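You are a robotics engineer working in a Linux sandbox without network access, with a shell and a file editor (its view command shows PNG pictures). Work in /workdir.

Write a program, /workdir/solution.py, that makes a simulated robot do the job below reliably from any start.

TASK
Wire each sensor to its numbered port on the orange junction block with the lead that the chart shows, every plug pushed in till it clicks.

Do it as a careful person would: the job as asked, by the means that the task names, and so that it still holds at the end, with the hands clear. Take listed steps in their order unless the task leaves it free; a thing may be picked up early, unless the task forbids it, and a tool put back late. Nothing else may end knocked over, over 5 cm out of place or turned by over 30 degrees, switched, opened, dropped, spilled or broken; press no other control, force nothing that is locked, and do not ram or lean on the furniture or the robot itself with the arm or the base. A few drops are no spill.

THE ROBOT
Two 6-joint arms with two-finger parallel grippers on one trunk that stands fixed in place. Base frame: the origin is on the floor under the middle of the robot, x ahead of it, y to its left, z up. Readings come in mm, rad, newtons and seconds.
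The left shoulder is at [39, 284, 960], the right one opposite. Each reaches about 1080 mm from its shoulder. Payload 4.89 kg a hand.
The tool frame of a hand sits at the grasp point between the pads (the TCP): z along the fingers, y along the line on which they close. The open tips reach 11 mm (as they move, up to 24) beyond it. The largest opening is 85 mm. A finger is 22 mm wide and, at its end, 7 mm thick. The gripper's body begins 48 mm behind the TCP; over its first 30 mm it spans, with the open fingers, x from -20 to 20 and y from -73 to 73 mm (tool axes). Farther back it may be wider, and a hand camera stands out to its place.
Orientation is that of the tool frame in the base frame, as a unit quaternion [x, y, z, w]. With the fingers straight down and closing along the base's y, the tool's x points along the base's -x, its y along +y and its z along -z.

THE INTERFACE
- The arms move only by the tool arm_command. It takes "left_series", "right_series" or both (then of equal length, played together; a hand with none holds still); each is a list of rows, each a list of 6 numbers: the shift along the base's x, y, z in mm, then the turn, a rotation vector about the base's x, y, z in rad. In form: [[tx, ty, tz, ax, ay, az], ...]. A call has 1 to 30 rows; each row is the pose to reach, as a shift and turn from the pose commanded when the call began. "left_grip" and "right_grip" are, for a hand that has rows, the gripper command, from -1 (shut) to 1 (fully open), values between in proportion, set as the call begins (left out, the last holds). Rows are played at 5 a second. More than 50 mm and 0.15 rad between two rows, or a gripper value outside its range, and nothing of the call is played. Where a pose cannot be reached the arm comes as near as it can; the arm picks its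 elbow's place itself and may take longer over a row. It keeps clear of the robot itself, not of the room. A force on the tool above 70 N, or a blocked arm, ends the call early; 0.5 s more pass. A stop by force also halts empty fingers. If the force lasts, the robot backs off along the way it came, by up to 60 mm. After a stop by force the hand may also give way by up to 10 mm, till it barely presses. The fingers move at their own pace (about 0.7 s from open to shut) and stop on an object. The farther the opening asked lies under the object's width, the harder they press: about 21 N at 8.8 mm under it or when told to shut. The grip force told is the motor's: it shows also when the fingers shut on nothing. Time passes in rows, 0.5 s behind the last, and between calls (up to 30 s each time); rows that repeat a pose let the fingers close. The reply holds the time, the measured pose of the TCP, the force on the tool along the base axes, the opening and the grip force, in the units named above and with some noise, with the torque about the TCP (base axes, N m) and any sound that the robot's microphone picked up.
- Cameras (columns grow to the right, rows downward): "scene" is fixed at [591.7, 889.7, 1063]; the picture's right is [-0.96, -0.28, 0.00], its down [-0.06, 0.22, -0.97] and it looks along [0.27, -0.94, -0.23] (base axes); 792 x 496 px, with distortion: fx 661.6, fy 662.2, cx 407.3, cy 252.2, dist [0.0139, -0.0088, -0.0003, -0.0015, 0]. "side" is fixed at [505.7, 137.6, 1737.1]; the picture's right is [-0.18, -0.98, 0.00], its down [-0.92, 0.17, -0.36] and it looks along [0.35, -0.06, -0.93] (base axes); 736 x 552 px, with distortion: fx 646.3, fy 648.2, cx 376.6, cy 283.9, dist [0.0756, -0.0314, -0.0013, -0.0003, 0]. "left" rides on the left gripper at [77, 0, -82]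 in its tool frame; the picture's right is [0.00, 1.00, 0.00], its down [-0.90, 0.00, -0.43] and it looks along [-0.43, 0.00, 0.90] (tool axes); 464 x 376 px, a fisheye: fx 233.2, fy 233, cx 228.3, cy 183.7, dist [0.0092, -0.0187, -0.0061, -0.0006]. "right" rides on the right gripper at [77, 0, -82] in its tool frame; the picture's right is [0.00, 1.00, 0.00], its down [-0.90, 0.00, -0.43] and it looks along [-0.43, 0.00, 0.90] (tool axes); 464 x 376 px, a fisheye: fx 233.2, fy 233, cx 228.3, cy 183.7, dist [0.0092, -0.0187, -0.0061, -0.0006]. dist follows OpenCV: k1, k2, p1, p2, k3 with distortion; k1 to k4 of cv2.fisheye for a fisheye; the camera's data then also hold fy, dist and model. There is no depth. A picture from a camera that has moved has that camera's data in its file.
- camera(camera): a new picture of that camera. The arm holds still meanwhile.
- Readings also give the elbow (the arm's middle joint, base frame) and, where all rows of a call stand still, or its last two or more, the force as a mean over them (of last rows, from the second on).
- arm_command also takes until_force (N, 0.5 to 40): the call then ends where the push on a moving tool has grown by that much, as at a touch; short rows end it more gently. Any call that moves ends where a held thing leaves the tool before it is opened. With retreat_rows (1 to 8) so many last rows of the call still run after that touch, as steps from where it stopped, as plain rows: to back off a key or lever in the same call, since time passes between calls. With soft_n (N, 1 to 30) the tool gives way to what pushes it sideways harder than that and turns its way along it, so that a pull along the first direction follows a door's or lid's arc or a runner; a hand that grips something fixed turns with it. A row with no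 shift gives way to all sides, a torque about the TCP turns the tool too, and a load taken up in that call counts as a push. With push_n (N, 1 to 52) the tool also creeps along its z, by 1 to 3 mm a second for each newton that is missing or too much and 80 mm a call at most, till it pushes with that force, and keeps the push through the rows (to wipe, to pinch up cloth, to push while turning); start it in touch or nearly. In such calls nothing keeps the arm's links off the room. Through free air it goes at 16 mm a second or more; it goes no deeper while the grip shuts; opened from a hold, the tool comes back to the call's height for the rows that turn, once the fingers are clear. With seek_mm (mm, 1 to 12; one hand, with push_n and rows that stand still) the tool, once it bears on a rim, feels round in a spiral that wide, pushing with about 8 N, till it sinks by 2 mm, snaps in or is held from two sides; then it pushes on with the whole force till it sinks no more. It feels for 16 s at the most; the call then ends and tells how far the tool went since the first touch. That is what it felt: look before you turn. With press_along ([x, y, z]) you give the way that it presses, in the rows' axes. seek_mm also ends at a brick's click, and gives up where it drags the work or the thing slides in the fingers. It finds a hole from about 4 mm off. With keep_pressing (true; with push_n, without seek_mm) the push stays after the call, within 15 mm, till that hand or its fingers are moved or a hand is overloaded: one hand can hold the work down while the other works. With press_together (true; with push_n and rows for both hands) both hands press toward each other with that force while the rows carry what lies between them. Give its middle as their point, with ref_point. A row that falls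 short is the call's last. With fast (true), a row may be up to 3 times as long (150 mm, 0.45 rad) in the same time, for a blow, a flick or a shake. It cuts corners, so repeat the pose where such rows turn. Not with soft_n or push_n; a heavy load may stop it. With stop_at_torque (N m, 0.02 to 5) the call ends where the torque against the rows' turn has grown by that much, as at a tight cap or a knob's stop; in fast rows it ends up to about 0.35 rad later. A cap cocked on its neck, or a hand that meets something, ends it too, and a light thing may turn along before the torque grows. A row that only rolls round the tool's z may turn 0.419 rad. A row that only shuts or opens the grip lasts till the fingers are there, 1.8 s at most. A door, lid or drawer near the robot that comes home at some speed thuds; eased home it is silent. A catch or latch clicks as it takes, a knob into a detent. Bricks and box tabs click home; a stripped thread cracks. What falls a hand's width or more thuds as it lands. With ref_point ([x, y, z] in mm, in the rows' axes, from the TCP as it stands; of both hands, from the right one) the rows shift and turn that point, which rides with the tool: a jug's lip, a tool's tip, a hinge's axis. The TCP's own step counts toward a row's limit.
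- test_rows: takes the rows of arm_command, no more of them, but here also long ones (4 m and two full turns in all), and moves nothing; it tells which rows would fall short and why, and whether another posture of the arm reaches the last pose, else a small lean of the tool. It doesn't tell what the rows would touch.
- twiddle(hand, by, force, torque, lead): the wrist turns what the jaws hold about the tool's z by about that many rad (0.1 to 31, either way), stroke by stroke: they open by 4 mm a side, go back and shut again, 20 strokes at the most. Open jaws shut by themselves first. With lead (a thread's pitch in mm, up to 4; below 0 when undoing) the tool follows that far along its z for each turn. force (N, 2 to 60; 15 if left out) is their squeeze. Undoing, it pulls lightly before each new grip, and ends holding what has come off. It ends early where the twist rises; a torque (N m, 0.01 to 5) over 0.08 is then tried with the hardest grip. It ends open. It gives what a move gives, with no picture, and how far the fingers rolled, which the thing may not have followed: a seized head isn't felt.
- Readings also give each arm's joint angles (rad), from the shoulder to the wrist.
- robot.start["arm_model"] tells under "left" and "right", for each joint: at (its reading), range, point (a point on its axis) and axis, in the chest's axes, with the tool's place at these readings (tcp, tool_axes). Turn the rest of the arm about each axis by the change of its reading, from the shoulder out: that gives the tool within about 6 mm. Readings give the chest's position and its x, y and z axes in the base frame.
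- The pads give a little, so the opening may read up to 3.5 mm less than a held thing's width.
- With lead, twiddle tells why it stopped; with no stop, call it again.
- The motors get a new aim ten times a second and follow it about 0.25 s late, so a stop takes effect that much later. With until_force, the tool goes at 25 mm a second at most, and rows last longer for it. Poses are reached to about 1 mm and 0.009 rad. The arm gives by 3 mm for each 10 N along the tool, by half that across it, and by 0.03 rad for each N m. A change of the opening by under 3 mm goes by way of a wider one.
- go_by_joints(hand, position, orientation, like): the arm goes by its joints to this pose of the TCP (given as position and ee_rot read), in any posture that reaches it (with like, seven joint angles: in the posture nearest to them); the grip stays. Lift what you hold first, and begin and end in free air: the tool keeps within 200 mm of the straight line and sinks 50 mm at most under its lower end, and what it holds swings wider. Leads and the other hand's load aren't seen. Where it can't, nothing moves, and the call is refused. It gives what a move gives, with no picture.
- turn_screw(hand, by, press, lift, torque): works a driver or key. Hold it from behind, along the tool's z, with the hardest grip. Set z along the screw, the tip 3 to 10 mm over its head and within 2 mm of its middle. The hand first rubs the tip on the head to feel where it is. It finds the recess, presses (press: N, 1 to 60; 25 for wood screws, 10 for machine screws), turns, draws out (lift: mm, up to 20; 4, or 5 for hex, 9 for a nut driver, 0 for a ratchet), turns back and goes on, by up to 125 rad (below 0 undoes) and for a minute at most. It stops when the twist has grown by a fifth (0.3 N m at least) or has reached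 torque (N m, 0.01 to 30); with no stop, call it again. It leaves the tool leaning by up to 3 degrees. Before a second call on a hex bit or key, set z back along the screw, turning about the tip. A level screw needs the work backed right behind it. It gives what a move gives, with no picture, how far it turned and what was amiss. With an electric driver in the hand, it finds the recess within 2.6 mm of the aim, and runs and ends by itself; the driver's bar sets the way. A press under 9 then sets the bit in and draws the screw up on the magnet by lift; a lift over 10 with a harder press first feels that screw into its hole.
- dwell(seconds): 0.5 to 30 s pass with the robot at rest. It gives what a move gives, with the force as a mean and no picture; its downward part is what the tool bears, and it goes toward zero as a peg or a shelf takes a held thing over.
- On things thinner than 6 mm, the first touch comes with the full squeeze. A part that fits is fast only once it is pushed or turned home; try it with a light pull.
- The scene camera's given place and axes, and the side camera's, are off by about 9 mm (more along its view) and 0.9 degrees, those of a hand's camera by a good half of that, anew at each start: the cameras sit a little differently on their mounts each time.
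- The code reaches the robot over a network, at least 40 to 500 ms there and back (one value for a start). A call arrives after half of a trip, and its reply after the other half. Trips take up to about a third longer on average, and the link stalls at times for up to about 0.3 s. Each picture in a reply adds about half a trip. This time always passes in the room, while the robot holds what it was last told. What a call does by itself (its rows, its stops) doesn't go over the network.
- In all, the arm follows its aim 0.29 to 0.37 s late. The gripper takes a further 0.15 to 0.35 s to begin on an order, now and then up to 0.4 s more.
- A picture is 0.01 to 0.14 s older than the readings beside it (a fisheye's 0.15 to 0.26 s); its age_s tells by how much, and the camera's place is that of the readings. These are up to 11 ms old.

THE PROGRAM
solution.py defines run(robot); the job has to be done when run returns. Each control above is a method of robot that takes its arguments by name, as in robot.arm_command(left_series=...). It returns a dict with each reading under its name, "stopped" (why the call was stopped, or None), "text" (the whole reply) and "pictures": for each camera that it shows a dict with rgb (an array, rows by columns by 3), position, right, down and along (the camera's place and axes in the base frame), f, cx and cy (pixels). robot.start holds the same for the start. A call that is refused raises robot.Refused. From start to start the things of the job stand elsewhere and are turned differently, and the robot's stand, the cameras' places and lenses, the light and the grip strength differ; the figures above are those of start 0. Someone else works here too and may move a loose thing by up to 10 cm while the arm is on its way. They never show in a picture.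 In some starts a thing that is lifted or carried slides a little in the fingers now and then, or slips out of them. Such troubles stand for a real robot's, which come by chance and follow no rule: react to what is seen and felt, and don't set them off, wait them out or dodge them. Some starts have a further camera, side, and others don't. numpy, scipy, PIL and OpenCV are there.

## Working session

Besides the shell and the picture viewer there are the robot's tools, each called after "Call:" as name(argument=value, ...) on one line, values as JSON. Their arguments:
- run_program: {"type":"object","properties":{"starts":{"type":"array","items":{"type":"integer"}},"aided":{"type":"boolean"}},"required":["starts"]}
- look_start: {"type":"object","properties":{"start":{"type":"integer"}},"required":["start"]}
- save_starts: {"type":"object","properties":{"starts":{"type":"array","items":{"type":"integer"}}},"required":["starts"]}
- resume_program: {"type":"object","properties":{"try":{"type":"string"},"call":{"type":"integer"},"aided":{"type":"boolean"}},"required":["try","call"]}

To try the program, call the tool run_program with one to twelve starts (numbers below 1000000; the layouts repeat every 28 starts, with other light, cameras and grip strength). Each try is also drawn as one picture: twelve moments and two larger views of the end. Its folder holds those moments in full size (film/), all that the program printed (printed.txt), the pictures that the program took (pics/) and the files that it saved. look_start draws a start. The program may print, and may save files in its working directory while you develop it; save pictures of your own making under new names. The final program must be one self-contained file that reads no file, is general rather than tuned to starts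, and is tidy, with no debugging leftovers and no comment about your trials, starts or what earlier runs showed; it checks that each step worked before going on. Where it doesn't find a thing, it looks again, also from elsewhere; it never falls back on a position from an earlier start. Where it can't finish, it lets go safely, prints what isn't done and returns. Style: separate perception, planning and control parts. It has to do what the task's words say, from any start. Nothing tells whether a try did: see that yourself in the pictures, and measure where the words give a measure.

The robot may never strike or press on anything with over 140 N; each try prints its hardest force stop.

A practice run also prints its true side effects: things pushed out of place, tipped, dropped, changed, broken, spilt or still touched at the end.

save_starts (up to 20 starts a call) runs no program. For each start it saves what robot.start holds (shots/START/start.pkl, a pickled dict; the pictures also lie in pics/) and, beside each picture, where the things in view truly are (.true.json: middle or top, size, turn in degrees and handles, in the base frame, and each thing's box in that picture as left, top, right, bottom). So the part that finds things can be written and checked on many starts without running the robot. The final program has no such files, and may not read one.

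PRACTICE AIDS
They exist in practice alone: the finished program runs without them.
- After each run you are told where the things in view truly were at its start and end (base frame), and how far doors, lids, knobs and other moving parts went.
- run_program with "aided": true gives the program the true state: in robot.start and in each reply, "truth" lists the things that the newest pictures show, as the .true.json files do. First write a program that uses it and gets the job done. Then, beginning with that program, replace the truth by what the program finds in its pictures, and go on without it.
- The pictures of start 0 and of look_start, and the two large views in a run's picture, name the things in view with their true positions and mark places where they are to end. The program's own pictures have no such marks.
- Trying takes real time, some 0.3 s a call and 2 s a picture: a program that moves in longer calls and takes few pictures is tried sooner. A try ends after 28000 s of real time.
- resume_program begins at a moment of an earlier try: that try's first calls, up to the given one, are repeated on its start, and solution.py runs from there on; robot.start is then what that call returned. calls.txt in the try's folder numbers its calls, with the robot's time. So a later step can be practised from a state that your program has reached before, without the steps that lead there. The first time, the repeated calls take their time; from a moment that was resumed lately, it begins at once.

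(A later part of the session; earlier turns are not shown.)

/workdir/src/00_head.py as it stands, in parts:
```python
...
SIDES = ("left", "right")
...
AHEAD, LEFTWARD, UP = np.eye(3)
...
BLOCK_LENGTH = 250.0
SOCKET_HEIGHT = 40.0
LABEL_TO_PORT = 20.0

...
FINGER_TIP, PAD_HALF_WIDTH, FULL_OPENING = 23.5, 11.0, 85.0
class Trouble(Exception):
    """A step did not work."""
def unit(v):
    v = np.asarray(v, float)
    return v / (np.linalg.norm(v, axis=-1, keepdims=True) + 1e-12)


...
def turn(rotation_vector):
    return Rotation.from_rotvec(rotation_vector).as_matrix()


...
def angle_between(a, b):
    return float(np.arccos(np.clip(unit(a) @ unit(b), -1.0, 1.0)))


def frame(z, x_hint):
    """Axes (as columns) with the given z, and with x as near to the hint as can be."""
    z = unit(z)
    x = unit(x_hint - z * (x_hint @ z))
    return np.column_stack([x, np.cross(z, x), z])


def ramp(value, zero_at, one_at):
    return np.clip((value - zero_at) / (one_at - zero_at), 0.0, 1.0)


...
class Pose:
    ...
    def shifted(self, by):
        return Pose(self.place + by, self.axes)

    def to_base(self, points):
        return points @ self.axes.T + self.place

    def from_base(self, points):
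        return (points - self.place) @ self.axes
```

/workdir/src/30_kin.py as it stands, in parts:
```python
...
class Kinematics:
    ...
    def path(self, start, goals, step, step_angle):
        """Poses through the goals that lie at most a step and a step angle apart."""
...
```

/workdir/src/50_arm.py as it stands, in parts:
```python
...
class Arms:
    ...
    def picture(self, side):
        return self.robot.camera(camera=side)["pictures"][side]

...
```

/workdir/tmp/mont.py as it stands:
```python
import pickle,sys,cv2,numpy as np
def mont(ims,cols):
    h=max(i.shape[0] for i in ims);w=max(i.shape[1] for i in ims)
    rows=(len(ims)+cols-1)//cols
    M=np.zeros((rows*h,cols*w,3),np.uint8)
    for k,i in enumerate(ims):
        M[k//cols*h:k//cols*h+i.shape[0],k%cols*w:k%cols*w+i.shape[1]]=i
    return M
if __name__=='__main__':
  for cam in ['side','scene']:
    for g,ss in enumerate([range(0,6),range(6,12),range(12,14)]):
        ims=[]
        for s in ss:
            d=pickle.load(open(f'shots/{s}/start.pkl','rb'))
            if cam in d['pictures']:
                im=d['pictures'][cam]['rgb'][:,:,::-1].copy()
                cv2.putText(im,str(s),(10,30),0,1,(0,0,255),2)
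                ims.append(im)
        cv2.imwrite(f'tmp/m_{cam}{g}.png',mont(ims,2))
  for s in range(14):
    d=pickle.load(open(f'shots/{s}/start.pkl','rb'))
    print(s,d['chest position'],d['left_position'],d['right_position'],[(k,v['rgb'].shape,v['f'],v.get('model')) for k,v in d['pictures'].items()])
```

```bash
cd /workdir; cat >> src/00_head.py <<'E'
@dataclass
class Box:
    pose: Pose
    half: np.ndarray

    def corners(self, margin=0.0):
        return self.pose.to_base(np.array(list(product((-1, 1), repeat=3))) * (self.half + margin))

    def distance(self, points):
        """Distance of points from the box, below zero inside."""
        beyond = np.abs(self.pose.from_base(points)) - self.half
        return np.linalg.norm(np.maximum(beyond, 0.0), axis=-1) + np.minimum(beyond.max(axis=-1), 0.0)


def hand_boxes(opening):
    """The hand's shape in its tool frame. The first two boxes are the fingertips."""
    def box(centre, half, rotation=(0.0, 0.0, 0.0)):
        return Box(Pose(np.array(centre, float), turn(rotation)), np.array(half, float))

    inner = opening / 2
    tip = FINGER_TIP - (inner - 7.0) ** 2 / 100
    swing = np.arcsin((inner - 7.0) / 57)
    boxes = [box((0, s * (inner + 3.7), tip - 19), (PAD_HALF_WIDTH, 3.7, 19)) for s in (-1, 1)]
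    for s in (-1, 1):
        boxes += [box((0, s * (inner + 16), tip - 44), (14, 16, 7)),
                  box((0, s * (inner / 2 + 9), tip / 2 - 66), (19, 6, 28), (-s * swing, 0, 0)),
                  box((0, s * (0.58 * inner + 40), 0.4 * tip - 0.4 * inner - 47), (14, 7, 32),
                      (s * (0.66 - 0.017 * inner), 0, 0))]
    return boxes + [box((0, 0, -71), (20, 40, 23)),
                    box((0, 0, -186), (30, 38, 96)),
                    box((0, 0, -186), (38, 30, 96)),
                    box((-43, 0, -94), (13, 18, 18)),
                    box((83, 0, -94), (15, 15, 13), (0, -0.445, 0)),
                    box((54, 0, -109), (19, 6, 5), (0, -0.445, 0))]


E
cat > src/10_view.py <<'E'
# ======================================================================================
# Perception
# ======================================================================================

# Middle and half width of each colour's hue, in degrees.
HUES = {"red": (0, 11), "orange": (23, 13), "yellow": (52, 15), "green": (130, 45),
        "blue": (218, 26), "purple": (280, 34)}


def hue_and_saturation(rgb):
    hsv = cv2.cvtColor(np.asarray(rgb, np.float32).reshape(-1, 1, 3), cv2.COLOR_RGB2HSV)
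    return hsv[:, 0, 0].reshape(np.shape(rgb)[:-1]), hsv[:, 0, 1].reshape(np.shape(rgb)[:-1])


def hue_distance(hue, colour):
    middle, half_width = HUES[colour]
    return np.abs((hue - middle + 180) % 360 - 180) / half_width


def colour_name(rgb):
    """The name of one colour, given relative to white."""
    hue, saturation = hue_and_saturation(rgb)
    if saturation > 0.35 and np.ptp(rgb) > 0.13:
        return min(HUES, key=lambda colour: hue_distance(hue, colour))
    return "black" if max(rgb) < 0.4 else "grey"


class View:
    """A picture of a hand camera. `mount` is that camera's offset from its given place and axes."""

    def __init__(self, picture, mount, hands):
        self.mount = mount
        left, _, right = np.linalg.svd(np.column_stack([picture[k] for k in ("right", "down", "along")]))
        self.given = Pose(np.array(picture["position"], float), left @ right)
        self.focal = np.array([picture["f"], picture["fy"]])
        self.middle = np.array([picture["cx"], picture["cy"]])
        self.distortion = np.append(np.array(picture["dist"])[3::-1], 1.0)
        self.clear = self._clear_mask(picture["rgb"].shape[:2], hands)
        self.rgb = self._balanced(np.asarray(picture["rgb"], np.float32))
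        self._maps = {}

    @property
    def pose(self):
        return Pose(self.given.to_base(self.mount[:3]), self.given.axes @ turn(self.mount[3:]))

    def project(self, points):
        local = self.pose.from_base(points)
        off_axis = np.hypot(local[..., 0], local[..., 1]) + 1e-9
        angle = np.minimum(np.arctan2(off_axis, local[..., 2]), 1.35)
        radius = angle * np.polyval(self.distortion, angle * angle)
        return local[..., :2] * (radius / off_axis)[..., None] * self.focal + self.middle

    def rays(self, pixels):
        flat = (np.asarray(pixels, float) - self.middle) / self.focal
        radius = angle = np.linalg.norm(flat, axis=-1, keepdims=True) + 1e-9
        for _ in range(8):
            angle = radius / np.polyval(self.distortion, angle * angle)
        return np.concatenate([flat * np.sin(angle) / radius, np.cos(angle)], axis=-1) @ self.pose.axes.T

    def at_height(self, pixels, height):
        rays, place = self.rays(pixels), self.pose.place
        return place + rays * ((height - place[2]) / np.minimum(rays[..., 2], -0.05))[..., None]

    def sample(self, image, points):
        """The image's values where the points appear; zero outside the picture."""
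        pixels = self.project(points).astype(np.float32)
        grid = pixels.reshape(-1, pixels.shape[-2] if pixels.ndim > 1 else 1, 2)
        return cv2.remap(image, grid, None, cv2.INTER_LINEAR).reshape(pixels.shape[:-1] + image.shape[2:])

    def shows(self, points):
        return self.sample(self.clear, points) > 0.5

    def colour_map(self, colour):
        """How much each pixel has of a colour, from 0 to 1."""
        if colour not in self._maps:
            hue, saturation = hue_and_saturation(self.rgb)
            chroma = np.ptp(self.rgb, axis=2)
            if colour in HUES:
                strength = ramp(chroma / (self.rgb.max(axis=2) + 0.15), 0.1, 0.5)
                amount = ramp(hue_distance(hue, colour), 1.25, 0.8) * strength
            else:
                value = self.rgb.max(axis=2)
                around = cv2.blur(cv2.dilate(np.minimum(value, 1.0), np.ones((31, 31))), (31, 31))
                amount = ramp(value / (around + 0.05), 0.65, 0.25) * ramp(chroma / (value + 0.25), 0.3, 0.15)
            self._maps[colour] = amount.astype(np.float32)
        return self._maps[colour]

    def blobs(self, colour, smallest):
        """The pixels of each patch of a colour."""
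        labels, count = ndimage.label(self.colour_map(colour) * self.clear > 0.6)
        sizes = np.bincount(labels.ravel())
        return [np.argwhere(labels == i)[:, ::-1] for i in range(1, count + 1) if sizes[i] >= smallest]

    def _clear_mask(self, shape, hands):
        """One where the picture shows the room, zero on the hands and outside the lens's circle."""
        rows, columns = np.indices(shape)
        radius = np.hypot(columns - self.middle[0], rows - self.middle[1]) / self.focal[0]
        mask = (radius < 1.02).astype(np.float32)
        for pose, opening in hands:
            for box in hand_boxes(opening):
                corners = pose.to_base(box.corners())
                outline = (corners[:, None] + corners[None]).reshape(-1, 3) / 2
                outline = outline[unit(self.pose.from_base(outline))[:, 2] > 0.25]
                if len(outline) > 2:
                    cv2.fillConvexPoly(mask, cv2.convexHull(np.rint(self.project(outline)).astype(np.int32)), 0)
        return cv2.erode(mask, np.ones((5, 5)))

    def _balanced(self, rgb):
        """Colours relative to the pale table and floor that fill most of each picture."""
        pixels = rgb[self.clear > 0]
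        value = pixels.max(axis=1)
        pale = (value > np.percentile(value, 40)) & (np.ptp(pixels, axis=1) < 0.3 * value)
        return rgb / (np.median(pixels[pale] if pale.any() else pixels, axis=0) + 1e-3)


def triangulate(sightings):
    """The point nearest to the rays of (view, pixel) pairs."""
    matrix, vector = np.zeros((3, 3)), np.zeros(3)
    for view, pixel in sightings:
        ray = view.rays(pixel)
        across = np.eye(3) - np.outer(ray, ray)
        matrix += across
        vector += across @ view.pose.place
    return np.linalg.lstsq(matrix, vector, rcond=None)[0]


def plane_grid(pose, xs, ys):
    """Points of a pose's x-y plane, as rows along x."""
    return pose.place + np.asarray(xs)[None, :, None] * pose.axes[:, 0] + np.asarray(ys)[:, None, None] * pose.axes[:, 1]


def peaks(score, spacing, lowest):
    """Rows and columns of a score's local maxima, the best first."""
    found = np.argwhere((score == ndimage.maximum_filter(score, spacing)) & (score > lowest))
    return found[np.argsort(-score[tuple(found.T)])]


E
cat > src/12_panel.py <<'E'
# ---- The junction block and the sensors ----------------------------------------------
# The block's frame lies on its top: x runs along the ports to the reader's right, y away from the reader.

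def find_block(views):
    """The rough pose of the long orange block, from two views or more."""
    sightings, directions = [], []
    for view in views:
        bars = []
        for pixels in view.blobs("orange", 300):
            flat = view.at_height(pixels, view.pose.place[2] - 300)
            middle, (width, height), degrees = cv2.minAreaRect(flat[:, :2].astype(np.float32))
            if 2.2 < max(width, height) / (min(width, height) + 1) < 7:
                heading = np.radians(degrees if width > height else degrees + 90)
                bars.append((len(pixels), view.project(np.append(middle, flat[0, 2])), turn(heading * UP) @ AHEAD))
        if bars:
            _, pixel, direction = max(bars, key=lambda bar: bar[0])
            sightings.append((view, pixel))
            directions.append(direction * -np.sign(direction[1]))
    if len(sightings) < 2:
        raise Trouble("the junction block is not in view")
    middle = triangulate(sightings)
    if max(np.linalg.norm(view.project(middle) - pixel) for view, pixel in sightings) > 15:
        raise Trouble("the views disagree on the junction block")
    return Pose(middle + UP * SOCKET_HEIGHT / 4, frame(UP, np.mean(directions, axis=0)))


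def find_ports(views, block):
    """Rough places of the block's ports: each is a disc with a square label in front of it."""
    xs, ys = np.arange(-170.0, 171), np.arange(-70.0, 71)
    x, y = np.meshgrid(np.arange(-15.0, 16), np.arange(-32.0, 13))
    pattern = (np.hypot(x, y) > 7.5) & (np.maximum(np.abs(x), np.abs(y + LABEL_TO_PORT)) > 9)
    pattern = cv2.GaussianBlur(pattern.astype(np.float32), (0, 0), 1.2)
    grid, rows = plane_grid(block, xs, ys), []
    for view in views:
        orange = view.sample(view.colour_map("orange"), grid)
        found = peaks(cv2.matchTemplate(orange, pattern, cv2.TM_CCOEFF_NORMED), (141, 41), 0.55)
        rows.append([view.project(grid[row + 32, column + 15]) for row, column in sorted(found, key=lambda p: p[1])])
    count = max(map(len, rows))
    whole = [(view, row) for view, row in zip(views, rows) if len(row) == count]
    if count < 2 or len(whole) < 2:
        raise Trouble("the block's ports are not in view")
    ports = np.array([triangulate([(view, row[i]) for view, row in whole]) for i in range(count)])
    if np.ptp(ports[:, 2]) > 15 or abs(ports[:, 2].mean() - block.place[2]) > 30:
        raise Trouble("the views disagree on the ports")
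    return ports


def ring_points(radii, count):
    angles = np.arange(count) * 2 * np.pi / count
    return np.asarray(radii)[:, None, None] * np.stack([np.cos(angles), np.sin(angles), 0 * angles], axis=-1)


def socket_pixel(view, place, search):
    """The pixel of the round socket near a place, or None if the view does not show it well."""
    sight = place - view.pose.place
    if angle_between(sight, -UP) > 0.95 or not view.shows(place + ring_points([search + 8], 12)).all():
        return None
    rings = ring_points(np.arange(2.0, 8.1, 0.75), 20)
    for step, steps in ((1.0, search), (0.3, 3), (0.08, 3)):
        offsets = np.arange(-steps, steps + 1) * step
        centres = plane_grid(Pose(place, np.eye(3)), offsets, offsets).reshape(-1, 3)
        colours = np.minimum(view.sample(view.rgb, centres[:, None, None] + rings), 0.9)
        unround = (colours.var(axis=2).mean(axis=(1, 2)) + 0.002) / (colours.var(axis=(1, 2)).mean(axis=1) + 0.002)
        place = centres[np.argmin(unround)]
    return view.project(place) if unround.min() < 0.3 else None


def is_capped(views, port):
    """A capped port is black where an open one has its metal ring."""
    ring = port + ring_points([6.5], 16)
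    return np.median([view.sample(view.colour_map("black"), ring).mean()
                      for view in views if view.shows(ring).all()]) > 0.55


def find_sensors(views, block):
    """Rough places of the sockets that stand in line with the ports, beyond the block's ends."""
    xs, ys = np.arange(-420.0, 421), np.arange(-25.0, 26)
    grid, scores = plane_grid(block, xs, ys), []
    for view in views:
        value = cv2.GaussianBlur(view.sample(view.rgb.max(axis=2), grid), (0, 0), 1.0)
        ring = np.min([ndimage.shift(value, offset[:2], order=1) for offset in ring_points([7.0], 8)[0]], axis=0)
        usable = view.shows(grid) & (unit(view.pose.place - grid)[..., 2] > 0.6)
        scores.append(np.ma.array((ring - value) / (ring + value + 0.1), mask=~ndimage.binary_erosion(usable, iterations=8)))
    scores = np.ma.stack(scores)
    score = np.ma.median(scores, axis=0).filled(0.0) * (scores.count(axis=0) > 1) * (np.abs(xs) > BLOCK_LENGTH / 2)
    return [grid[row, column] for row, column in peaks(score, 41, 0.2)]


def calibrate(views, mounts, places, search):
    """Fit the cameras' mounts (in place) and the sockets' places to all the views of those sockets."""
    seen = [(view, i, socket_pixel(view, place, search)) for view in views for i, place in enumerate(places)]
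    seen = [(view, i, pixel) for view, i, pixel in seen if pixel is not None]
    if np.bincount([i for _, i, _ in seen], minlength=len(places)).min() < 2:
        raise Trouble("a socket is not seen from two places")
    groups = [(view, [i for v, i, _ in seen if v is view], np.array([p for v, _, p in seen if v is view]))
              for view in views]
    mount_spread = np.tile([3.5, 3.5, 3.5, 0.006, 0.006, 0.006], len(mounts))

    def misses(values):
        for mount, part in zip(mounts, values[:len(mount_spread)].reshape(-1, 6)):
            mount[:] = part
        points = values[len(mount_spread):].reshape(-1, 3)
        pixels = [(view.project(points[index]) - found).ravel() / 0.2 for view, index, found in groups if index]
        return np.concatenate(pixels + [values[:len(mount_spread)] / mount_spread])

    fit = least_squares(misses, np.concatenate([*mounts, np.ravel(places)]), loss="soft_l1", f_scale=1.5, x_scale="jac")
    if np.median(np.abs(misses(fit.x))) > 2.5:
        raise Trouble("the views disagree on the sockets")
    DEBUG("calib", len(seen), np.median(np.abs(fit.fun)) * .2, np.abs(fit.fun).max() * .2)  # DEV
    return fit.x[len(mount_spread):].reshape(-1, 3)


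def row_pose(ports):
    return Pose(np.mean(ports, axis=0), frame(UP, ports[-1] - ports[0]))


def best_views(views, points, count):
    """The views that show all the points, the nearest and steepest first."""
    middle = points.reshape(-1, 3).mean(axis=0)
    showing = [view for view in views if view.shows(points).all()]
    if not showing:
        raise Trouble("a part of the panel is not in view")
    return sorted(showing, key=lambda view: np.sum((view.pose.place - middle) ** 2) / (view.pose.place - middle)[2])[:count]


def glyph(ink):
    """The biggest mark of an ink picture, centred and scaled so that two marks can be correlated."""
    labels, count = ndimage.label(ink > 0.5 * ink.max())
    if count == 0:
        raise Trouble("a number cannot be read")
    ink = ink * ndimage.binary_dilation(labels == np.argmax(np.bincount(labels.ravel())[1:]) + 1, iterations=4)
    indices = np.indices(ink.shape)
    middle = (indices * ink).sum(axis=(1, 2)) / ink.sum()
    spread = np.sqrt(((indices - middle[:, None, None]) ** 2 * ink).sum(axis=(1, 2)) / ink.sum())
    places = middle[:, None, None] + np.mgrid[-2.2:2.2:28j, -2.4:2.4:20j] * spread[:, None, None]
    mark = ndimage.gaussian_filter(ndimage.map_coordinates(ink, places, order=1), 0.8)
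    return unit((mark - ndimage.gaussian_filter(mark, 4.0)).ravel())


def port_number(views, port, block):
    """The glyph on the label in front of a port."""
    span = np.arange(-8.0, 8.01, 0.25)
    grid = plane_grid(Pose(port, block.axes), span, -span - LABEL_TO_PORT)
    value = np.mean([view.sample(view.rgb[..., 0], grid) for view in best_views(views, grid, 2)], axis=0)
    return glyph(ramp(value, 0.85 * np.percentile(value, 75), value.min()))


def sensor_colour(views, socket, block):
    """The colour of the housing round a sensor's socket."""
    grid = plane_grid(Pose(socket, block.axes), [-10.0, -8.0, 8.0, 10.0], np.arange(-20.0, -8.0))
    return colour_name(np.median([view.sample(view.rgb, grid) for view in best_views(views, grid, 5)], axis=(0, 1, 2)))


@dataclass
class Panel:
    block: Pose
    ports: np.ndarray
    numbers: list
    sensors: dict
    caps: np.ndarray

    @property
    def table_height(self):
        return self.block.place[2] - SOCKET_HEIGHT

    @property
    def away(self):
        return self.block.axes[:, 1]

    @property
    def sockets(self):
        return np.vstack([self.ports, *self.sensors.values()])


def measure_panel(views, mounts, rough_ports):
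    """Measure every socket, and calibrate the cameras on them."""
    capped = np.array([is_capped(views, port) for port in rough_ports])
    ports = calibrate(views, mounts, rough_ports[~capped], search=11)
    ports = calibrate(views, mounts, ports, search=4)
    sockets = calibrate(views, mounts, [*ports, *find_sensors(views, row_pose(ports))], search=3)
    ports, sensors = sockets[:len(ports)], sockets[len(ports):]
    caps = rough_ports[capped] + np.mean(ports - rough_ports[~capped], axis=0)
    block = Pose(np.mean([*ports, *caps], axis=0), row_pose(ports).axes)
    return Panel(block, ports, [port_number(views, port, block) for port in ports],
                 {sensor_colour(views, socket, block): socket for socket in sensors}, caps)


E
cat > dev/load.py <<'E'
import glob,pickle,sys,json,time
sys.path.insert(0,'/workdir/tmp'); sys.path.insert(0,'/workdir/dev')
def DEBUG(*a): print(*[np.round(x,2) if isinstance(x,(float,np.ndarray,np.floating)) else x for x in a])
for _f in sorted(glob.glob('/workdir/src/*.py')): exec(compile(open(_f).read(),_f,'exec'))
from mont import mont
np.set_printoptions(precision=2,suppress=True,linewidth=200)
def hands_of(r): return [(Pose(np.array(r[s+'_position']),Rotation.from_quat(r[s+'_ee_rot']).as_matrix()),r[s+'_finger_gap']) for s in SIDES]
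def load(run,mounts=None):
    D=pickle.load(open(run+'/data.pkl','rb')); mounts=mounts or {s:np.zeros(6) for s in SIDES}
    V={}
    for d in D: V.setdefault(d['tag'],[]).append(View(d['pic'],mounts[d['side']],hands_of(d['readings'])))
    return V,mounts,D
RUNS=sorted(glob.glob('/workdir/runs/00[56]_start*'),key=lambda r:int(r.split('start')[-1]))
def u8(a): return np.clip(a*200,0,255).astype(np.uint8)[...,::-1].copy() if a.ndim==3 else cv2.cvtColor(np.clip(a*255,0,255).astype(np.uint8),cv2.COLOR_GRAY2BGR)
E
cat > tmp/t4.py <<'E'
exec(open('dev/load.py').read())
ims=[]
for run in RUNS:
    V,M,D=load(run); print('==',run[-10:]); t=time.time()
    b=find_block(V['look']); rp=find_ports(V['look']+V['over'],b)
    views=sum([V[k] for k in ['look','over','in','low','out']],[])
    print(b.place,rp.mean(0),len(rp))
    P=measure_panel(views,list(M.values()),rp)
    print(P.block.place,P.block.axes[:,0],M['left']*[1,1,1,57,57,57],M['right']*[1,1,1,57,57,57],round(time.time()-t,1))
    L=P.block.from_base(P.sockets); print(list(P.sensors),L[:,0].round(1),L[:,1].round(1),P.sockets[:,2].round(1))
    g=plane_grid(P.block,np.arange(-340,380,.5),-np.arange(-35,70,.5))
    ims.append(np.hstack([u8(V['over'][0].sample(V['over'][0].rgb,g))[:,:680],u8(V['over'][1].sample(V['over'][1].rgb,g))[:,680:]]))
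cv2.imwrite('tmp/v.png',mont(ims[:5],1))
E
python3 tmp/t4.py
```

```text
== 005_start0Traceback (most recent call last):
  File "/workdir/tmp/t4.py", line 5, in <module>
    b=find_block(V['look']); rp=find_ports(V['look']+V['over'],b)
                                ~~~~~~~~~~^^^^^^^^^^^^^^^^^^^^^^^
  File "/workdir/src/12_panel.py", line 41, in find_ports
    raise Trouble("the block's ports are not in view")
Trouble: the block's ports are not in view
```

```bash
cd /workdir; cat > tmp/t5.py <<'E'
exec(open('dev/load.py').read())
ims=[]
for run in RUNS[:3]:
    V,M,D=load(run)
    b=find_block(V['look']); print(b.place)
    g=plane_grid(b,np.arange(-170.,171),np.arange(-70.,71))
    for v in V['look']+V['over']:
        ims.append(np.vstack([u8(v.sample(v.rgb,g)),u8(v.sample(v.colour_map('orange'),g))]))
        h,s=hue_and_saturation(v.sample(v.rgb,g)[60:80,100:240]); print(np.median(h),np.median(s))
a=mont(ims[:8],4)
v=V['in'][0]; b=np.hstack([u8(v.rgb+(1-v.clear[...,None])*[.4,0,0]) for v in V['in']])
cv2.imwrite('tmp/v.png',mont([a,b],1)[:940])
E
python3 tmp/t5.py
```

```text
[782.56  76.54 788.77]
19.9709 0.76965934
19.256092 0.54712737
19.054192 0.7061882
20.12231 0.56523263
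[737.93  80.53 794.67]
18.686464 0.71079373
19.146729 0.6657705
17.950378 0.6461822
20.452427 0.71691287
[740.85 -22.45 781.09]
20.246359 0.58074516
20.19728 0.7236709
20.287422 0.5732624
20.519468 0.71543866
```

View /workdir/tmp/v.png

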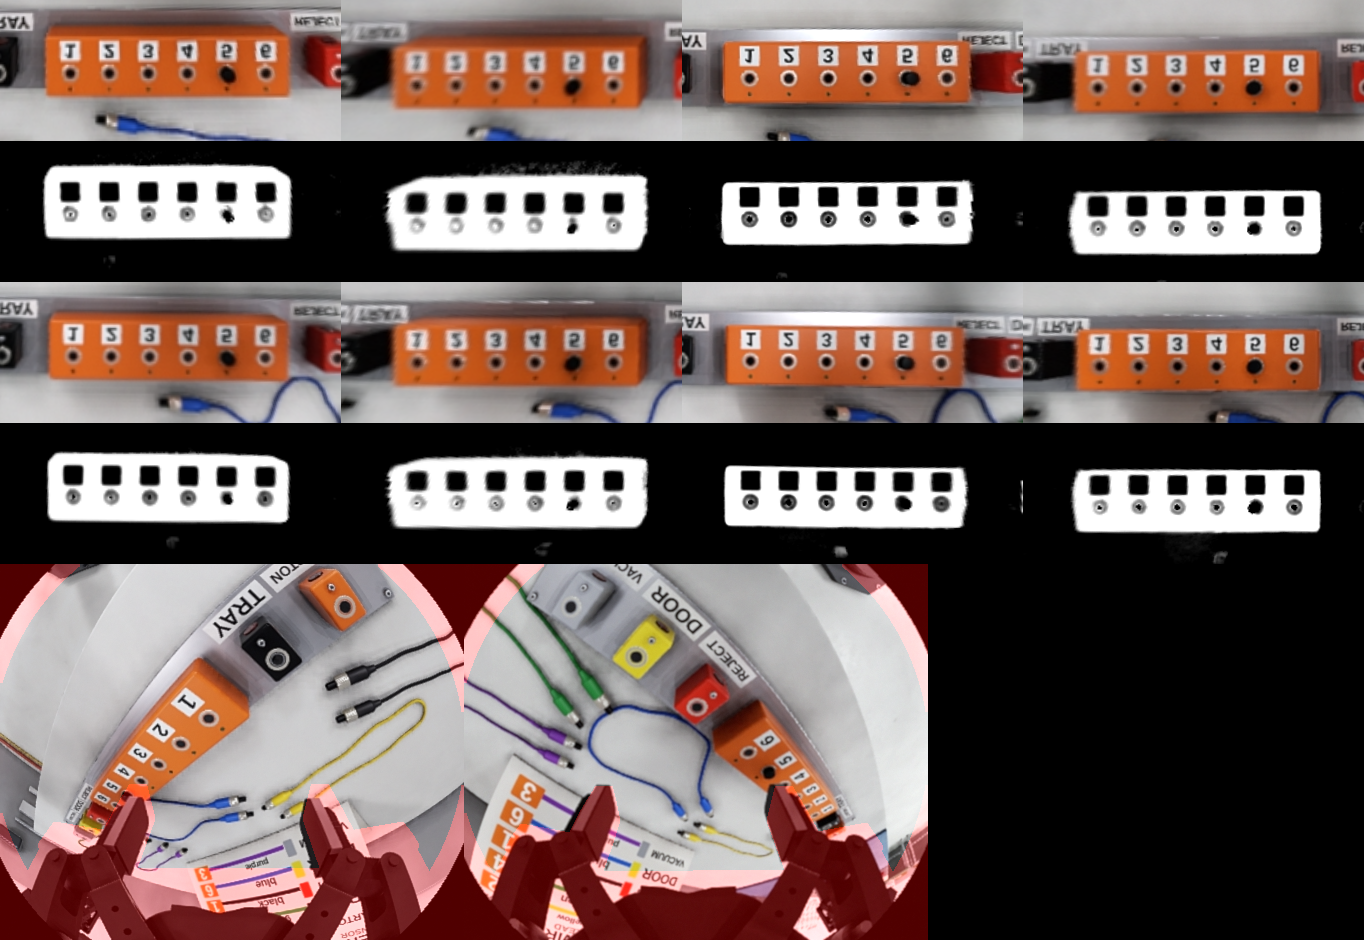

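```bash
cd /workdir; cat > dev/ed.py <<'E'
def sub(f,a,b,n=1):
    s=open(f).read()
    assert s.count(a)>=1,(f,'missing',a[:60])
    assert n==0 or s.count(a)==n,(f,'count',s.count(a),a[:60])
    open(f,'w').write(s.replace(a,b))
def between(f,a,b,new):
    s=open(f).read(); i=s.index(a); j=s.index(b,i+1) if b else len(s)
    open(f,'w').write(s[:i]+new+s[j:])
E
python3 - <<'E'
exec(open('dev/ed.py').read())
f='src/12_panel.py'
between(f,'    """Rough places of the block\'s ports','    count = max(map(len, rows))','''    """Rough places of the block's ports, from the white labels in front of them."""
    grid, rows = plane_grid(block, np.arange(-170.0, 171), np.arange(-70.0, 71)), []
    for view in views:
        orange = view.sample(view.colour_map("orange"), grid) > 0.5
        patches, count = ndimage.label(ndimage.binary_opening(ndimage.binary_fill_holes(orange) & ~orange, np.ones((14, 14))))
        value = view.sample(view.rgb.min(axis=2), grid)
        labels = [grid[patches == i].mean(axis=0) for i in range(1, count + 1)
                  if (patches == i).sum() < 600 and np.median(value[patches == i]) > 0.45]
        labels.sort(key=lambda label: label @ block.axes[:, 0])
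        rows.append([view.project(label + LABEL_TO_PORT * block.axes[:, 1]) for label in labels])
''')
sub('src/00_head.py','LABEL_TO_PORT = 20.0','LABEL_TO_PORT = 23.0')
sub('src/00_head.py','box((0, 0, -71), (20, 40, 23))','box((0, 0, -71), (13, 40, 23))')
sub('src/10_view.py','radius < 1.02','radius < 1.06')
E
python3 tmp/t4.py
```

```text
== 005_start0
[782.56  76.54 788.77] [795.71  77.12 782.13] 6Traceback (most recent call last):
  File "/workdir/tmp/t4.py", line 8, in <module>
    P=measure_panel(views,list(M.values()),rp)
  File "/workdir/src/12_panel.py", line 178, in measure_panel
    ports = calibrate(views, mounts, rough_ports[~capped], search=11)
  File "/workdir/src/12_panel.py", line 94, in calibrate
    raise Trouble("a socket is not seen from two places")
Trouble: a socket is not seen from two places
```

```bash
cd /workdir; cat > tmp/t5.py <<'E'
exec(open('dev/load.py').read())
ims=[]
for run in RUNS[:1]+RUNS[4:5]:
    V,M,D=load(run)
    b=find_block(V['look']); rp=find_ports(V['look']+V['over'],b)
    views=sum([V[k] for k in ['look','over','in','low','out']],[])
    print([is_capped(views,p) for p in rp])
    for p in rp[[0,2,4,5]]:
      for v in views:
        g=plane_grid(Pose(p,np.eye(3)),np.arange(-16,16,.25),np.arange(-16,16,.25))
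        im=u8(v.sample(v.rgb,g)); px=socket_pixel(v,p,11)
        if px is not None:
            q=(v.at_height(px,p[2])-p)[:2]*4+64; cv2.circle(im,tuple(q.astype(int).tolist()),3,(0,255,0),-1)
        ims.append(im)
cv2.imwrite('tmp/v.png',mont(ims,10))
E
python3 tmp/t5.py
```

```text
[np.False_, np.False_, np.False_, np.False_, np.False_, np.False_]
[np.False_, np.False_, np.False_, np.False_, np.False_, np.False_]
```

View /workdir/tmp/v.png

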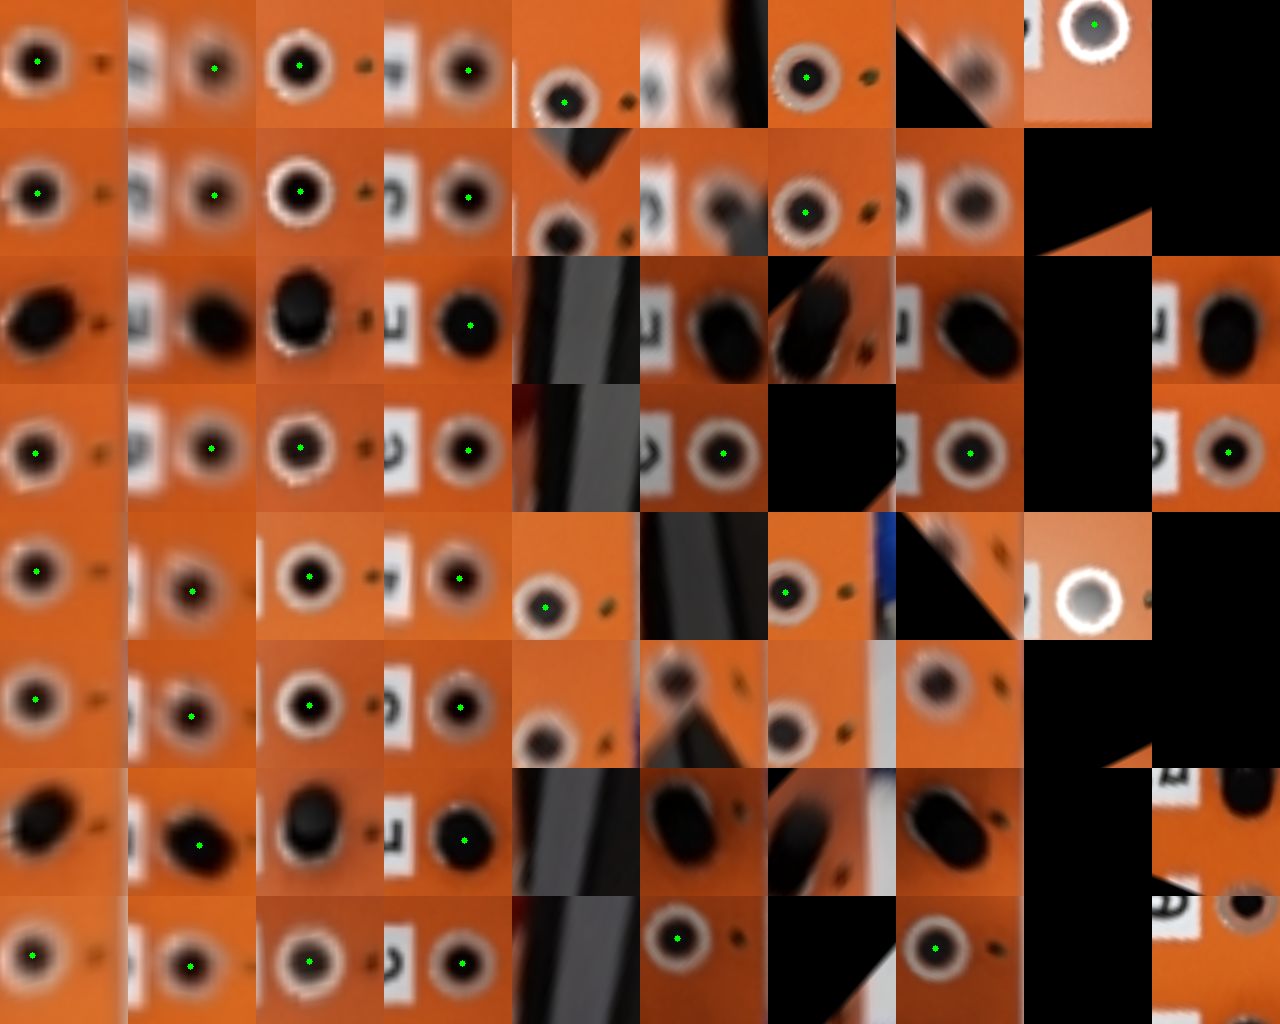

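```bash
cd /workdir; python3 - <<'E'
exec(open('dev/ed.py').read())
f='src/12_panel.py'
between(f,'def is_capped','def find_sensors','''def is_capped(views, port):
    """A black cap covers about three times the area of an open port's hole."""
    span = np.arange(-15.0, 16)
    grid = plane_grid(Pose(port, np.eye(3)), span, span)
    areas = [view.sample(view.colour_map("black"), grid).sum() for view in views if view.shows(grid).all()]
    return len(areas) > 0 and np.median(areas) > 80


''')
sub(f,'search=11)\n    ports = calibrate(views, mounts, ports, search=4)','search=13)\n    ports = calibrate(views, mounts, ports, search=6)')
sub(f,'''    if angle_between(sight, -UP) > 0.95 or not view.shows(place + ring_points([search + 8], 12)).all():''','''    if angle_between(sight, -UP) > 0.95 or not view.shows(place):''')
sub(f,'''    return view.project(place) if unround.min() < 0.3 else None''','''    return view.project(place) if unround.min() < 0.3 and view.shows(place + 1.3 * rings).all() else None''')
sub(f,'''    return len(areas)''','''    DEBUG("cap", np.median(areas))  # DEV\n    return len(areas)''')
E
python3 tmp/t4.py | awk '/^cap|^calib/{printf "%s; ",$0;next}1'
```

```text
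== 005_start0
[782.56  76.54 788.77] [795.71  77.12 782.13] 6
cap 32.19; cap 31.87; cap 39.46; cap 37.38; cap 166.81; cap 36.07; calib 33 0.06 0.42; calib 33 0.05 0.41; calib 62 0.07 0.4; [799.87  79.06 780.78] [-0. -1. -0.] [-2.48  6.92  4.29 -0.33  0.62  0.27] [ 0.19 -0.86  4.21  0.26  0.38  0.16] 2.1
['orange', 'red', 'yellow', 'grey', 'black'] [-100.   -60.   -20.1   19.9   99.9 -240.4  174.9  240.   305.1 -175.3] [ 0.   0.   0.1 -0.1  0.   0.1  0.1  0.1  0.2  0. ] [781.  780.9 780.6 780.5 780.3 781.  780.1 780.  779.8 781.1]
== 006_start1
[737.96  80.51 794.58] [750.66  81.07 785.89] 6
cap 20.61; cap 39.28; cap 40.71; cap 40.81; cap 182.68; cap 51.25; calib 31 0.08 0.41; calib 31 0.08 0.41; calib 61 0.09 0.38; [750.44  80.29 780.02] [ 0. -1. -0.] [-3.1  -0.62  0.55 -0.45  0.6   0.3 ] [-1.06 -5.49  6.65 -0.42  0.14 -0.37] 2.0
['orange', 'red', 'yellow', 'black', 'grey'] [ -99.8  -60.   -19.8   20.    99.9 -239.8  174.7  239.6 -174.8  304.2] [ 0.  -0.1  0.   0.1  0.  -0.3  0.  -0.  -0.3 -0.1] [780.4 780.3 780.2 780.1 780.  780.7 780.  780.  780.8 780. ]
== 006_start3
[740.85 -22.45 781.09] [751.29 -23.27 774.66] 6
cap 36.51; cap 36.85; cap 50.28; cap 44.1; cap 154.76; cap 32.46; calib 32 0.05 0.54; calib 31 0.06 0.54; calib 63 0.07 0.55; [750.25 -20.25 780.43] [-0. -1. -0.] [ 3.64 -4.67 -3.43 -0.27 -0.3   0.  ] [ 1.78  0.31 -6.75 -0.94  0.06  0.45] 2.1
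['orange', 'red', 'yellow', 'grey', 'black'] [-100.2  -60.1  -20.1   20.1  100.2 -240.3  175.4  240.5  305.6 -175.4] [ 0.  -0.  -0.1  0.   0.  -0.2 -0.   0.  -0.1 -0.2] [780.5 780.5 780.3 780.2 780.1 781.2 780.  779.8 780.  780.9]
== 006_start4
[793.83  83.33 772.26] [801.82  82.68 771.11] 6
cap 6.72; cap 27.55; cap 13.86; cap 29.52; cap 128.29; cap 35.97; calib 32 0.08 0.45; calib 32 0.07 0.46; calib 63 0.08 0.45; [800.2   79.97 780.61] [ 0. -1. -0.] [-7.93 -1.86 -1.82 -0.37  0.33  0.14] [-0.73 -0.52 -1.34 -0.25  0.52  0.26] 2.1
['grey', 'orange', 'yellow', 'red', 'black'] [-100.3  -60.3  -20.3   19.6   99.6  304.6 -240.1  239.6  174.6 -175.1] [ 0.  -0.1  0.1  0.   0.  -0.2  0.1 -0.  -0.  -0.1] [780.9 780.9 780.6 780.2 780.1 780.1 780.9 780.1 780.1 781.1]
== 006_start5
[782.15  30.46 806.54] [800.64  31.44 794.18] 6
cap 8.76; cap 31.49; cap 31.73; cap 32.35; cap 147.48; cap 41.6; calib 28 0.05 0.41; calib 29 0.05 0.42; calib 60 0.05 0.42; [800.38  30.2  780.35] [ 0. -1. -0.] [-0.08 -1.91  7.27 -0.08  0.38 -0.31] [-4.82 -4.01  3.29  0.36 -0.42 -0.2 ] 2.0
['orange', 'red', 'yellow', 'grey', 'black'] [ -99.8  -59.8  -19.7   20.2  100.4 -240.1  175.2  240.1  304.9 -175. ] [ 0.1  0.   0.1  0.1  0.1  0.1  0.1  0.2  0.1 -0. ] [780.4 780.3 780.3 780.4 780.3 780.5 780.2 780.1 780.2 780.6]
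== 006_start6
[740.68 130.28 791.74] [749.76 130.89 787.21] 6
cap 22.33; cap 14.63; cap 23.32; cap 28.4; cap 134.86; cap 25.21; calib 30 0.07 0.43; calib 31 0.07 0.41; calib 58 0.07 0.47; [749.85 129.91 780.13] [-0. -1. -0.] [ 1.52  1.1   2.49  0.18 -0.11 -0.3 ] [-3.18 -2.1   7.35  0.18  0.29 -0.42] 2.0
['orange', 'red', 'yellow', 'grey', 'black'] [-100.1  -60.1  -19.8   20.2  100.3 -240.6  175.5  240.6  305.5 -175.4] [ 0.1  0.  -0.  -0.   0.1  0.1  0.2  0.1  0.  -0.1] [780.4 780.3 780.5 780.2 780.2 780.8 779.8 779.9 780.1 780.7]
== 005_start8
[793.79 -72.92 777.78] [802.86 -72.61 776.5 ] 6
cap 32.69; cap 27.51; cap 52.24; cap 44.05; cap 171.75; cap 49.69; calib 33 0.06 0.36; calib 32 0.06 0.36; calib 63 0.08 0.39; [800.57 -70.34 780.33] [ 0. -1. -0.] [ 2.26 -6.1  -5.84 -0.35 -0.   -0.31] [ 1.3  -0.36  1.67 -0.18  0.52  0.41] 2.0
['red', 'yellow', 'orange', 'grey', 'black'] [-100.5  -60.2  -20.1   20.   100.2  175.4  240.6 -240.9  305.6 -175.7] [-0.  -0.  -0.1  0.  -0.   0.   0.  -0.2  0.1 -0.2] [780.7 780.6 780.6 780.3 780.1 780.1 780.  780.9 780.2 780.9]
== 006_start9
[789.26 -24.18 787.1 ] [803.2  -23.91 778.86] 6
cap 15.96; cap 31.88; cap 32.94; cap 42.95; cap 155.19; cap 34.22; calib 31 0.05 0.36; calib 31 0.06 0.36; Traceback (most recent call last):
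  File "/workdir/tmp/t4.py", line 8, in <module>
    P=measure_panel(views,list(M.values()),rp)
  File "/workdir/src/12_panel.py", line 182, in measure_panel
    sockets = calibrate(views, mounts, [*ports, *find_sensors(views, row_pose(ports))], search=3)
  File "/workdir/src/12_panel.py", line 96, in calibrate
    raise Trouble("a socket is not seen from two places")
Trouble: a socket is not seen from two places
```

```bash
cd /workdir; python3 - <<'E'
exec(open('dev/ed.py').read())
f='src/12_panel.py'
sub(f,'''    return [grid[row, column] for row, column in peaks(score, 41, 0.2)]''','''    places = [grid[row, column] for row, column in peaks(score, 21, 0.15)]
    DEBUG("sens", [(round(float(score[tuple(p)]), 2), sum(socket_pixel(view, grid[tuple(p)], 2) is not None for view in views)) for p in peaks(score, 21, 0.1)])  # DEV
    return [place for place in places if sum(socket_pixel(view, place, 2) is not None for view in views) > 2]''')
sub(f,'''    DEBUG("cap", np.median(areas))  # DEV\n''','')
E
cat > src/14_chart.py <<'E'
# ---- The chart -----------------------------------------------------------------------
# Each row has a swatch in the sensor's colour, a line in the lead's, and an orange field with the port's number.

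@dataclass
class Wire:
    colour: str
    sockets: list


@dataclass
class Chart:
    board: Box
    wires: list


def find_number_fields(views):
    """The middles of the chart's orange number fields, from the bottom up."""
    def fields(view):
        found = []
        for pixels in view.blobs("orange", 60):
            moments = cv2.moments(cv2.convexHull(pixels.astype(np.int32)))
            if 0.55 < len(pixels) / (moments["m00"] + 2 * np.sqrt(moments["m00"]) + 1) < 0.9:
                found.append((np.array([moments["m10"], moments["m01"]]) / moments["m00"], moments["m00"]))
        return found

    first, second = views
    places = []
    for (a, area), (b, _) in product(fields(first), fields(second)):
        place = triangulate([(first, a), (second, b)])
        size = np.sqrt(area) * np.linalg.norm(place - first.pose.place) / first.focal[0]
        if np.linalg.norm(first.project(place) - a) < 1.5 and 22 < size < 50:
            places.append(place)
    columns = [[p for p in places if np.linalg.norm(np.cross(p - a, unit(b - a))) < 6]
               for a, b in product(places, places) if b[2] - a[2] > 20]
    return np.array(sorted(max(columns, key=len, default=[]), key=lambda place: place[2]))


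def read_row(views, row):
    """The sensor's colour, the lead's colour and the number's glyph of the row with its number field at a pose."""
    def picture(xs, ys):
        grid = plane_grid(row, xs, ys)
        weights = np.array([view.shows(grid) / np.linalg.norm(grid - view.pose.place, axis=-1) ** 6 for view in views])
        if not weights.any(axis=0).all():
            raise Trouble("a part of the chart is hidden")
        return sum(view.sample(view.rgb, grid) * share[..., None] for view, share in zip(views, weights / weights.sum(axis=0)))

    strip = picture(-np.arange(30.0, 230), np.arange(-10.0, 11))
    strip /= np.median(strip[:3], axis=(0, 1))
    painted = np.maximum(strip[:3].min(axis=2), strip[-3:].min(axis=2)).mean(axis=0) < 0.85
    runs, count = ndimage.label(ndimage.binary_erosion(painted, iterations=4))
    if count == 0:
        raise Trouble("a row of the chart has no sensor")
    number = picture(np.arange(-13.0, 13, 0.4), -np.arange(-14.0, 14, 0.4))[..., 2]
    return (colour_name(np.median(strip[3:-3, runs == 1], axis=(0, 1))),
            colour_name(np.median(strip[9:12, :80], axis=(0, 1))),
            glyph(ramp(number, np.median(number) + 0.1, number.max())))


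def read_chart(views, panel):
    """Which sockets each lead has to join, and where the chart stands."""
    places = find_number_fields(views)
    if len(places) != len(panel.sensors):
        raise Trouble(f"{len(places)} rows are seen on the chart, and {len(panel.sensors)} sensors")
    upward = unit(places[-1] - places[0])
    rightward = unit(np.cross(upward, UP))
    axes = np.column_stack([rightward, upward, np.cross(rightward, upward)])
    sensors, leads, numbers = zip(*(read_row(views, Pose(place, axes)) for place in places))
    if set(sensors) != set(panel.sensors) or len(set(leads)) != len(leads):
        raise Trouble(f"the chart's colours do not match the sensors: {sensors}, {leads}")
    likeness = np.array(numbers) @ np.array(panel.numbers).T
    DEBUG(sensors, leads, likeness.max(1), np.sort(likeness, 1)[:, -2], likeness.argmax(1))  # DEV
    rows, ports = linear_sum_assignment(-likeness)
    if len(rows) < len(places) or likeness[rows, ports].min() < 0.55:
        raise Trouble("the chart's numbers do not match the open ports")
    wires = [Wire(leads[row], [panel.sensors[sensors[row]], panel.ports[port]]) for row, port in zip(rows, ports)]
    middle = Pose(places.mean(axis=0), axes).to_base(np.array([-135.0, 30.0, -40.0]))
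    return Chart(Box(Pose(middle, axes), np.array([180.0, 160.0, 40.0])), wires)


E
cat > tmp/t4.py <<'E'
exec(open('dev/load.py').read())
ims=[]
for run in RUNS:
    V,M,D=load(run); print('==',run[-10:]); t=time.time()
    b=find_block(V['look']); rp=find_ports(V['look']+V['over'],b)
    views=sum([V[k] for k in ['look','over','in','low','out']],[])
    P=measure_panel(views,list(M.values()),rp)
    try: C=read_chart(V['chart'],P)
    except Trouble as e: print(e); continue
    pickle.dump((M,P,C),open(run+'/cal.pkl','wb'))
    g=plane_grid(C.board.pose.shifted(40*C.board.pose.axes[:,2]),np.arange(-200,200,1),-np.arange(-180,180,1))
    im=u8(V['chart'][0].sample(V['chart'][0].rgb,g)); cv2.rectangle(im,(20,20),(380,340),(0,0,255),1); ims.append(im)
cv2.imwrite('tmp/v.png',mont(ims[:3],3))
E
python3 tmp/t4.py | grep -v ^calib
```

```text
== 005_start0
sens [(0.73, 5), (0.66, 7), (0.66, 6), (0.63, 5), (0.61, 6), (0.19, 1)]
a row of the chart has no sensor
== 006_start1
sens [(0.69, 5), (0.67, 7), (0.63, 6), (0.6, 7), (0.57, 5), (0.17, 2), (0.13, 0), (0.1, 1)]
a row of the chart has no sensor
== 006_start3
sens [(0.67, 6), (0.63, 7), (0.61, 7), (0.61, 5), (0.57, 7), (0.12, 0), (0.11, 3)]
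a row of the chart has no sensor
== 006_start4
sens [(0.65, 6), (0.65, 5), (0.65, 6), (0.64, 7), (0.54, 7)]
3 rows are seen on the chart, and 5 sensors
== 006_start5
sens [(0.71, 6), (0.65, 7), (0.64, 6), (0.62, 5), (0.58, 7), (0.17, 2)]
a row of the chart has no sensor
== 006_start6
sens [(0.7, 6), (0.62, 7), (0.61, 6), (0.6, 3), (0.55, 5), (0.15, 2)]
a row of the chart has no sensor
== 005_start8
sens [(0.63, 7), (0.63, 6), (0.63, 6), (0.59, 5), (0.52, 7), (0.12, 1)]
a row of the chart has no sensor
== 006_start9
sens [(0.67, 6), (0.66, 7), (0.63, 6), (0.57, 7), (0.57, 4), (0.23, 0), (0.12, 0), (0.11, 0), (0.11, 2), (0.1, 0)]
a row of the chart has no sensor
== 06_start10
sens [(0.66, 5), (0.62, 7), (0.58, 3), (0.57, 6), (0.55, 7), (0.12, 1)]
4 rows are seen on the chart, and 5 sensors
== 06_start11
sens [(0.74, 6), (0.68, 7), (0.65, 5), (0.65, 7), (0.6, 6), (0.12, 1)]
4 rows are seen on the chart, and 5 sensorsTraceback (most recent call last):
  File "/workdir/tmp/t4.py", line 13, in <module>
    cv2.imwrite('tmp/v.png',mont(ims[:3],3))
                            ~~~~^^^^^^^^^^^
  File "/workdir/tmp/mont.py", line 3, in mont
    h=max(i.shape[0] for i in ims);w=max(i.shape[1] for i in ims)
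ValueError: max() iterable argument is empty
```

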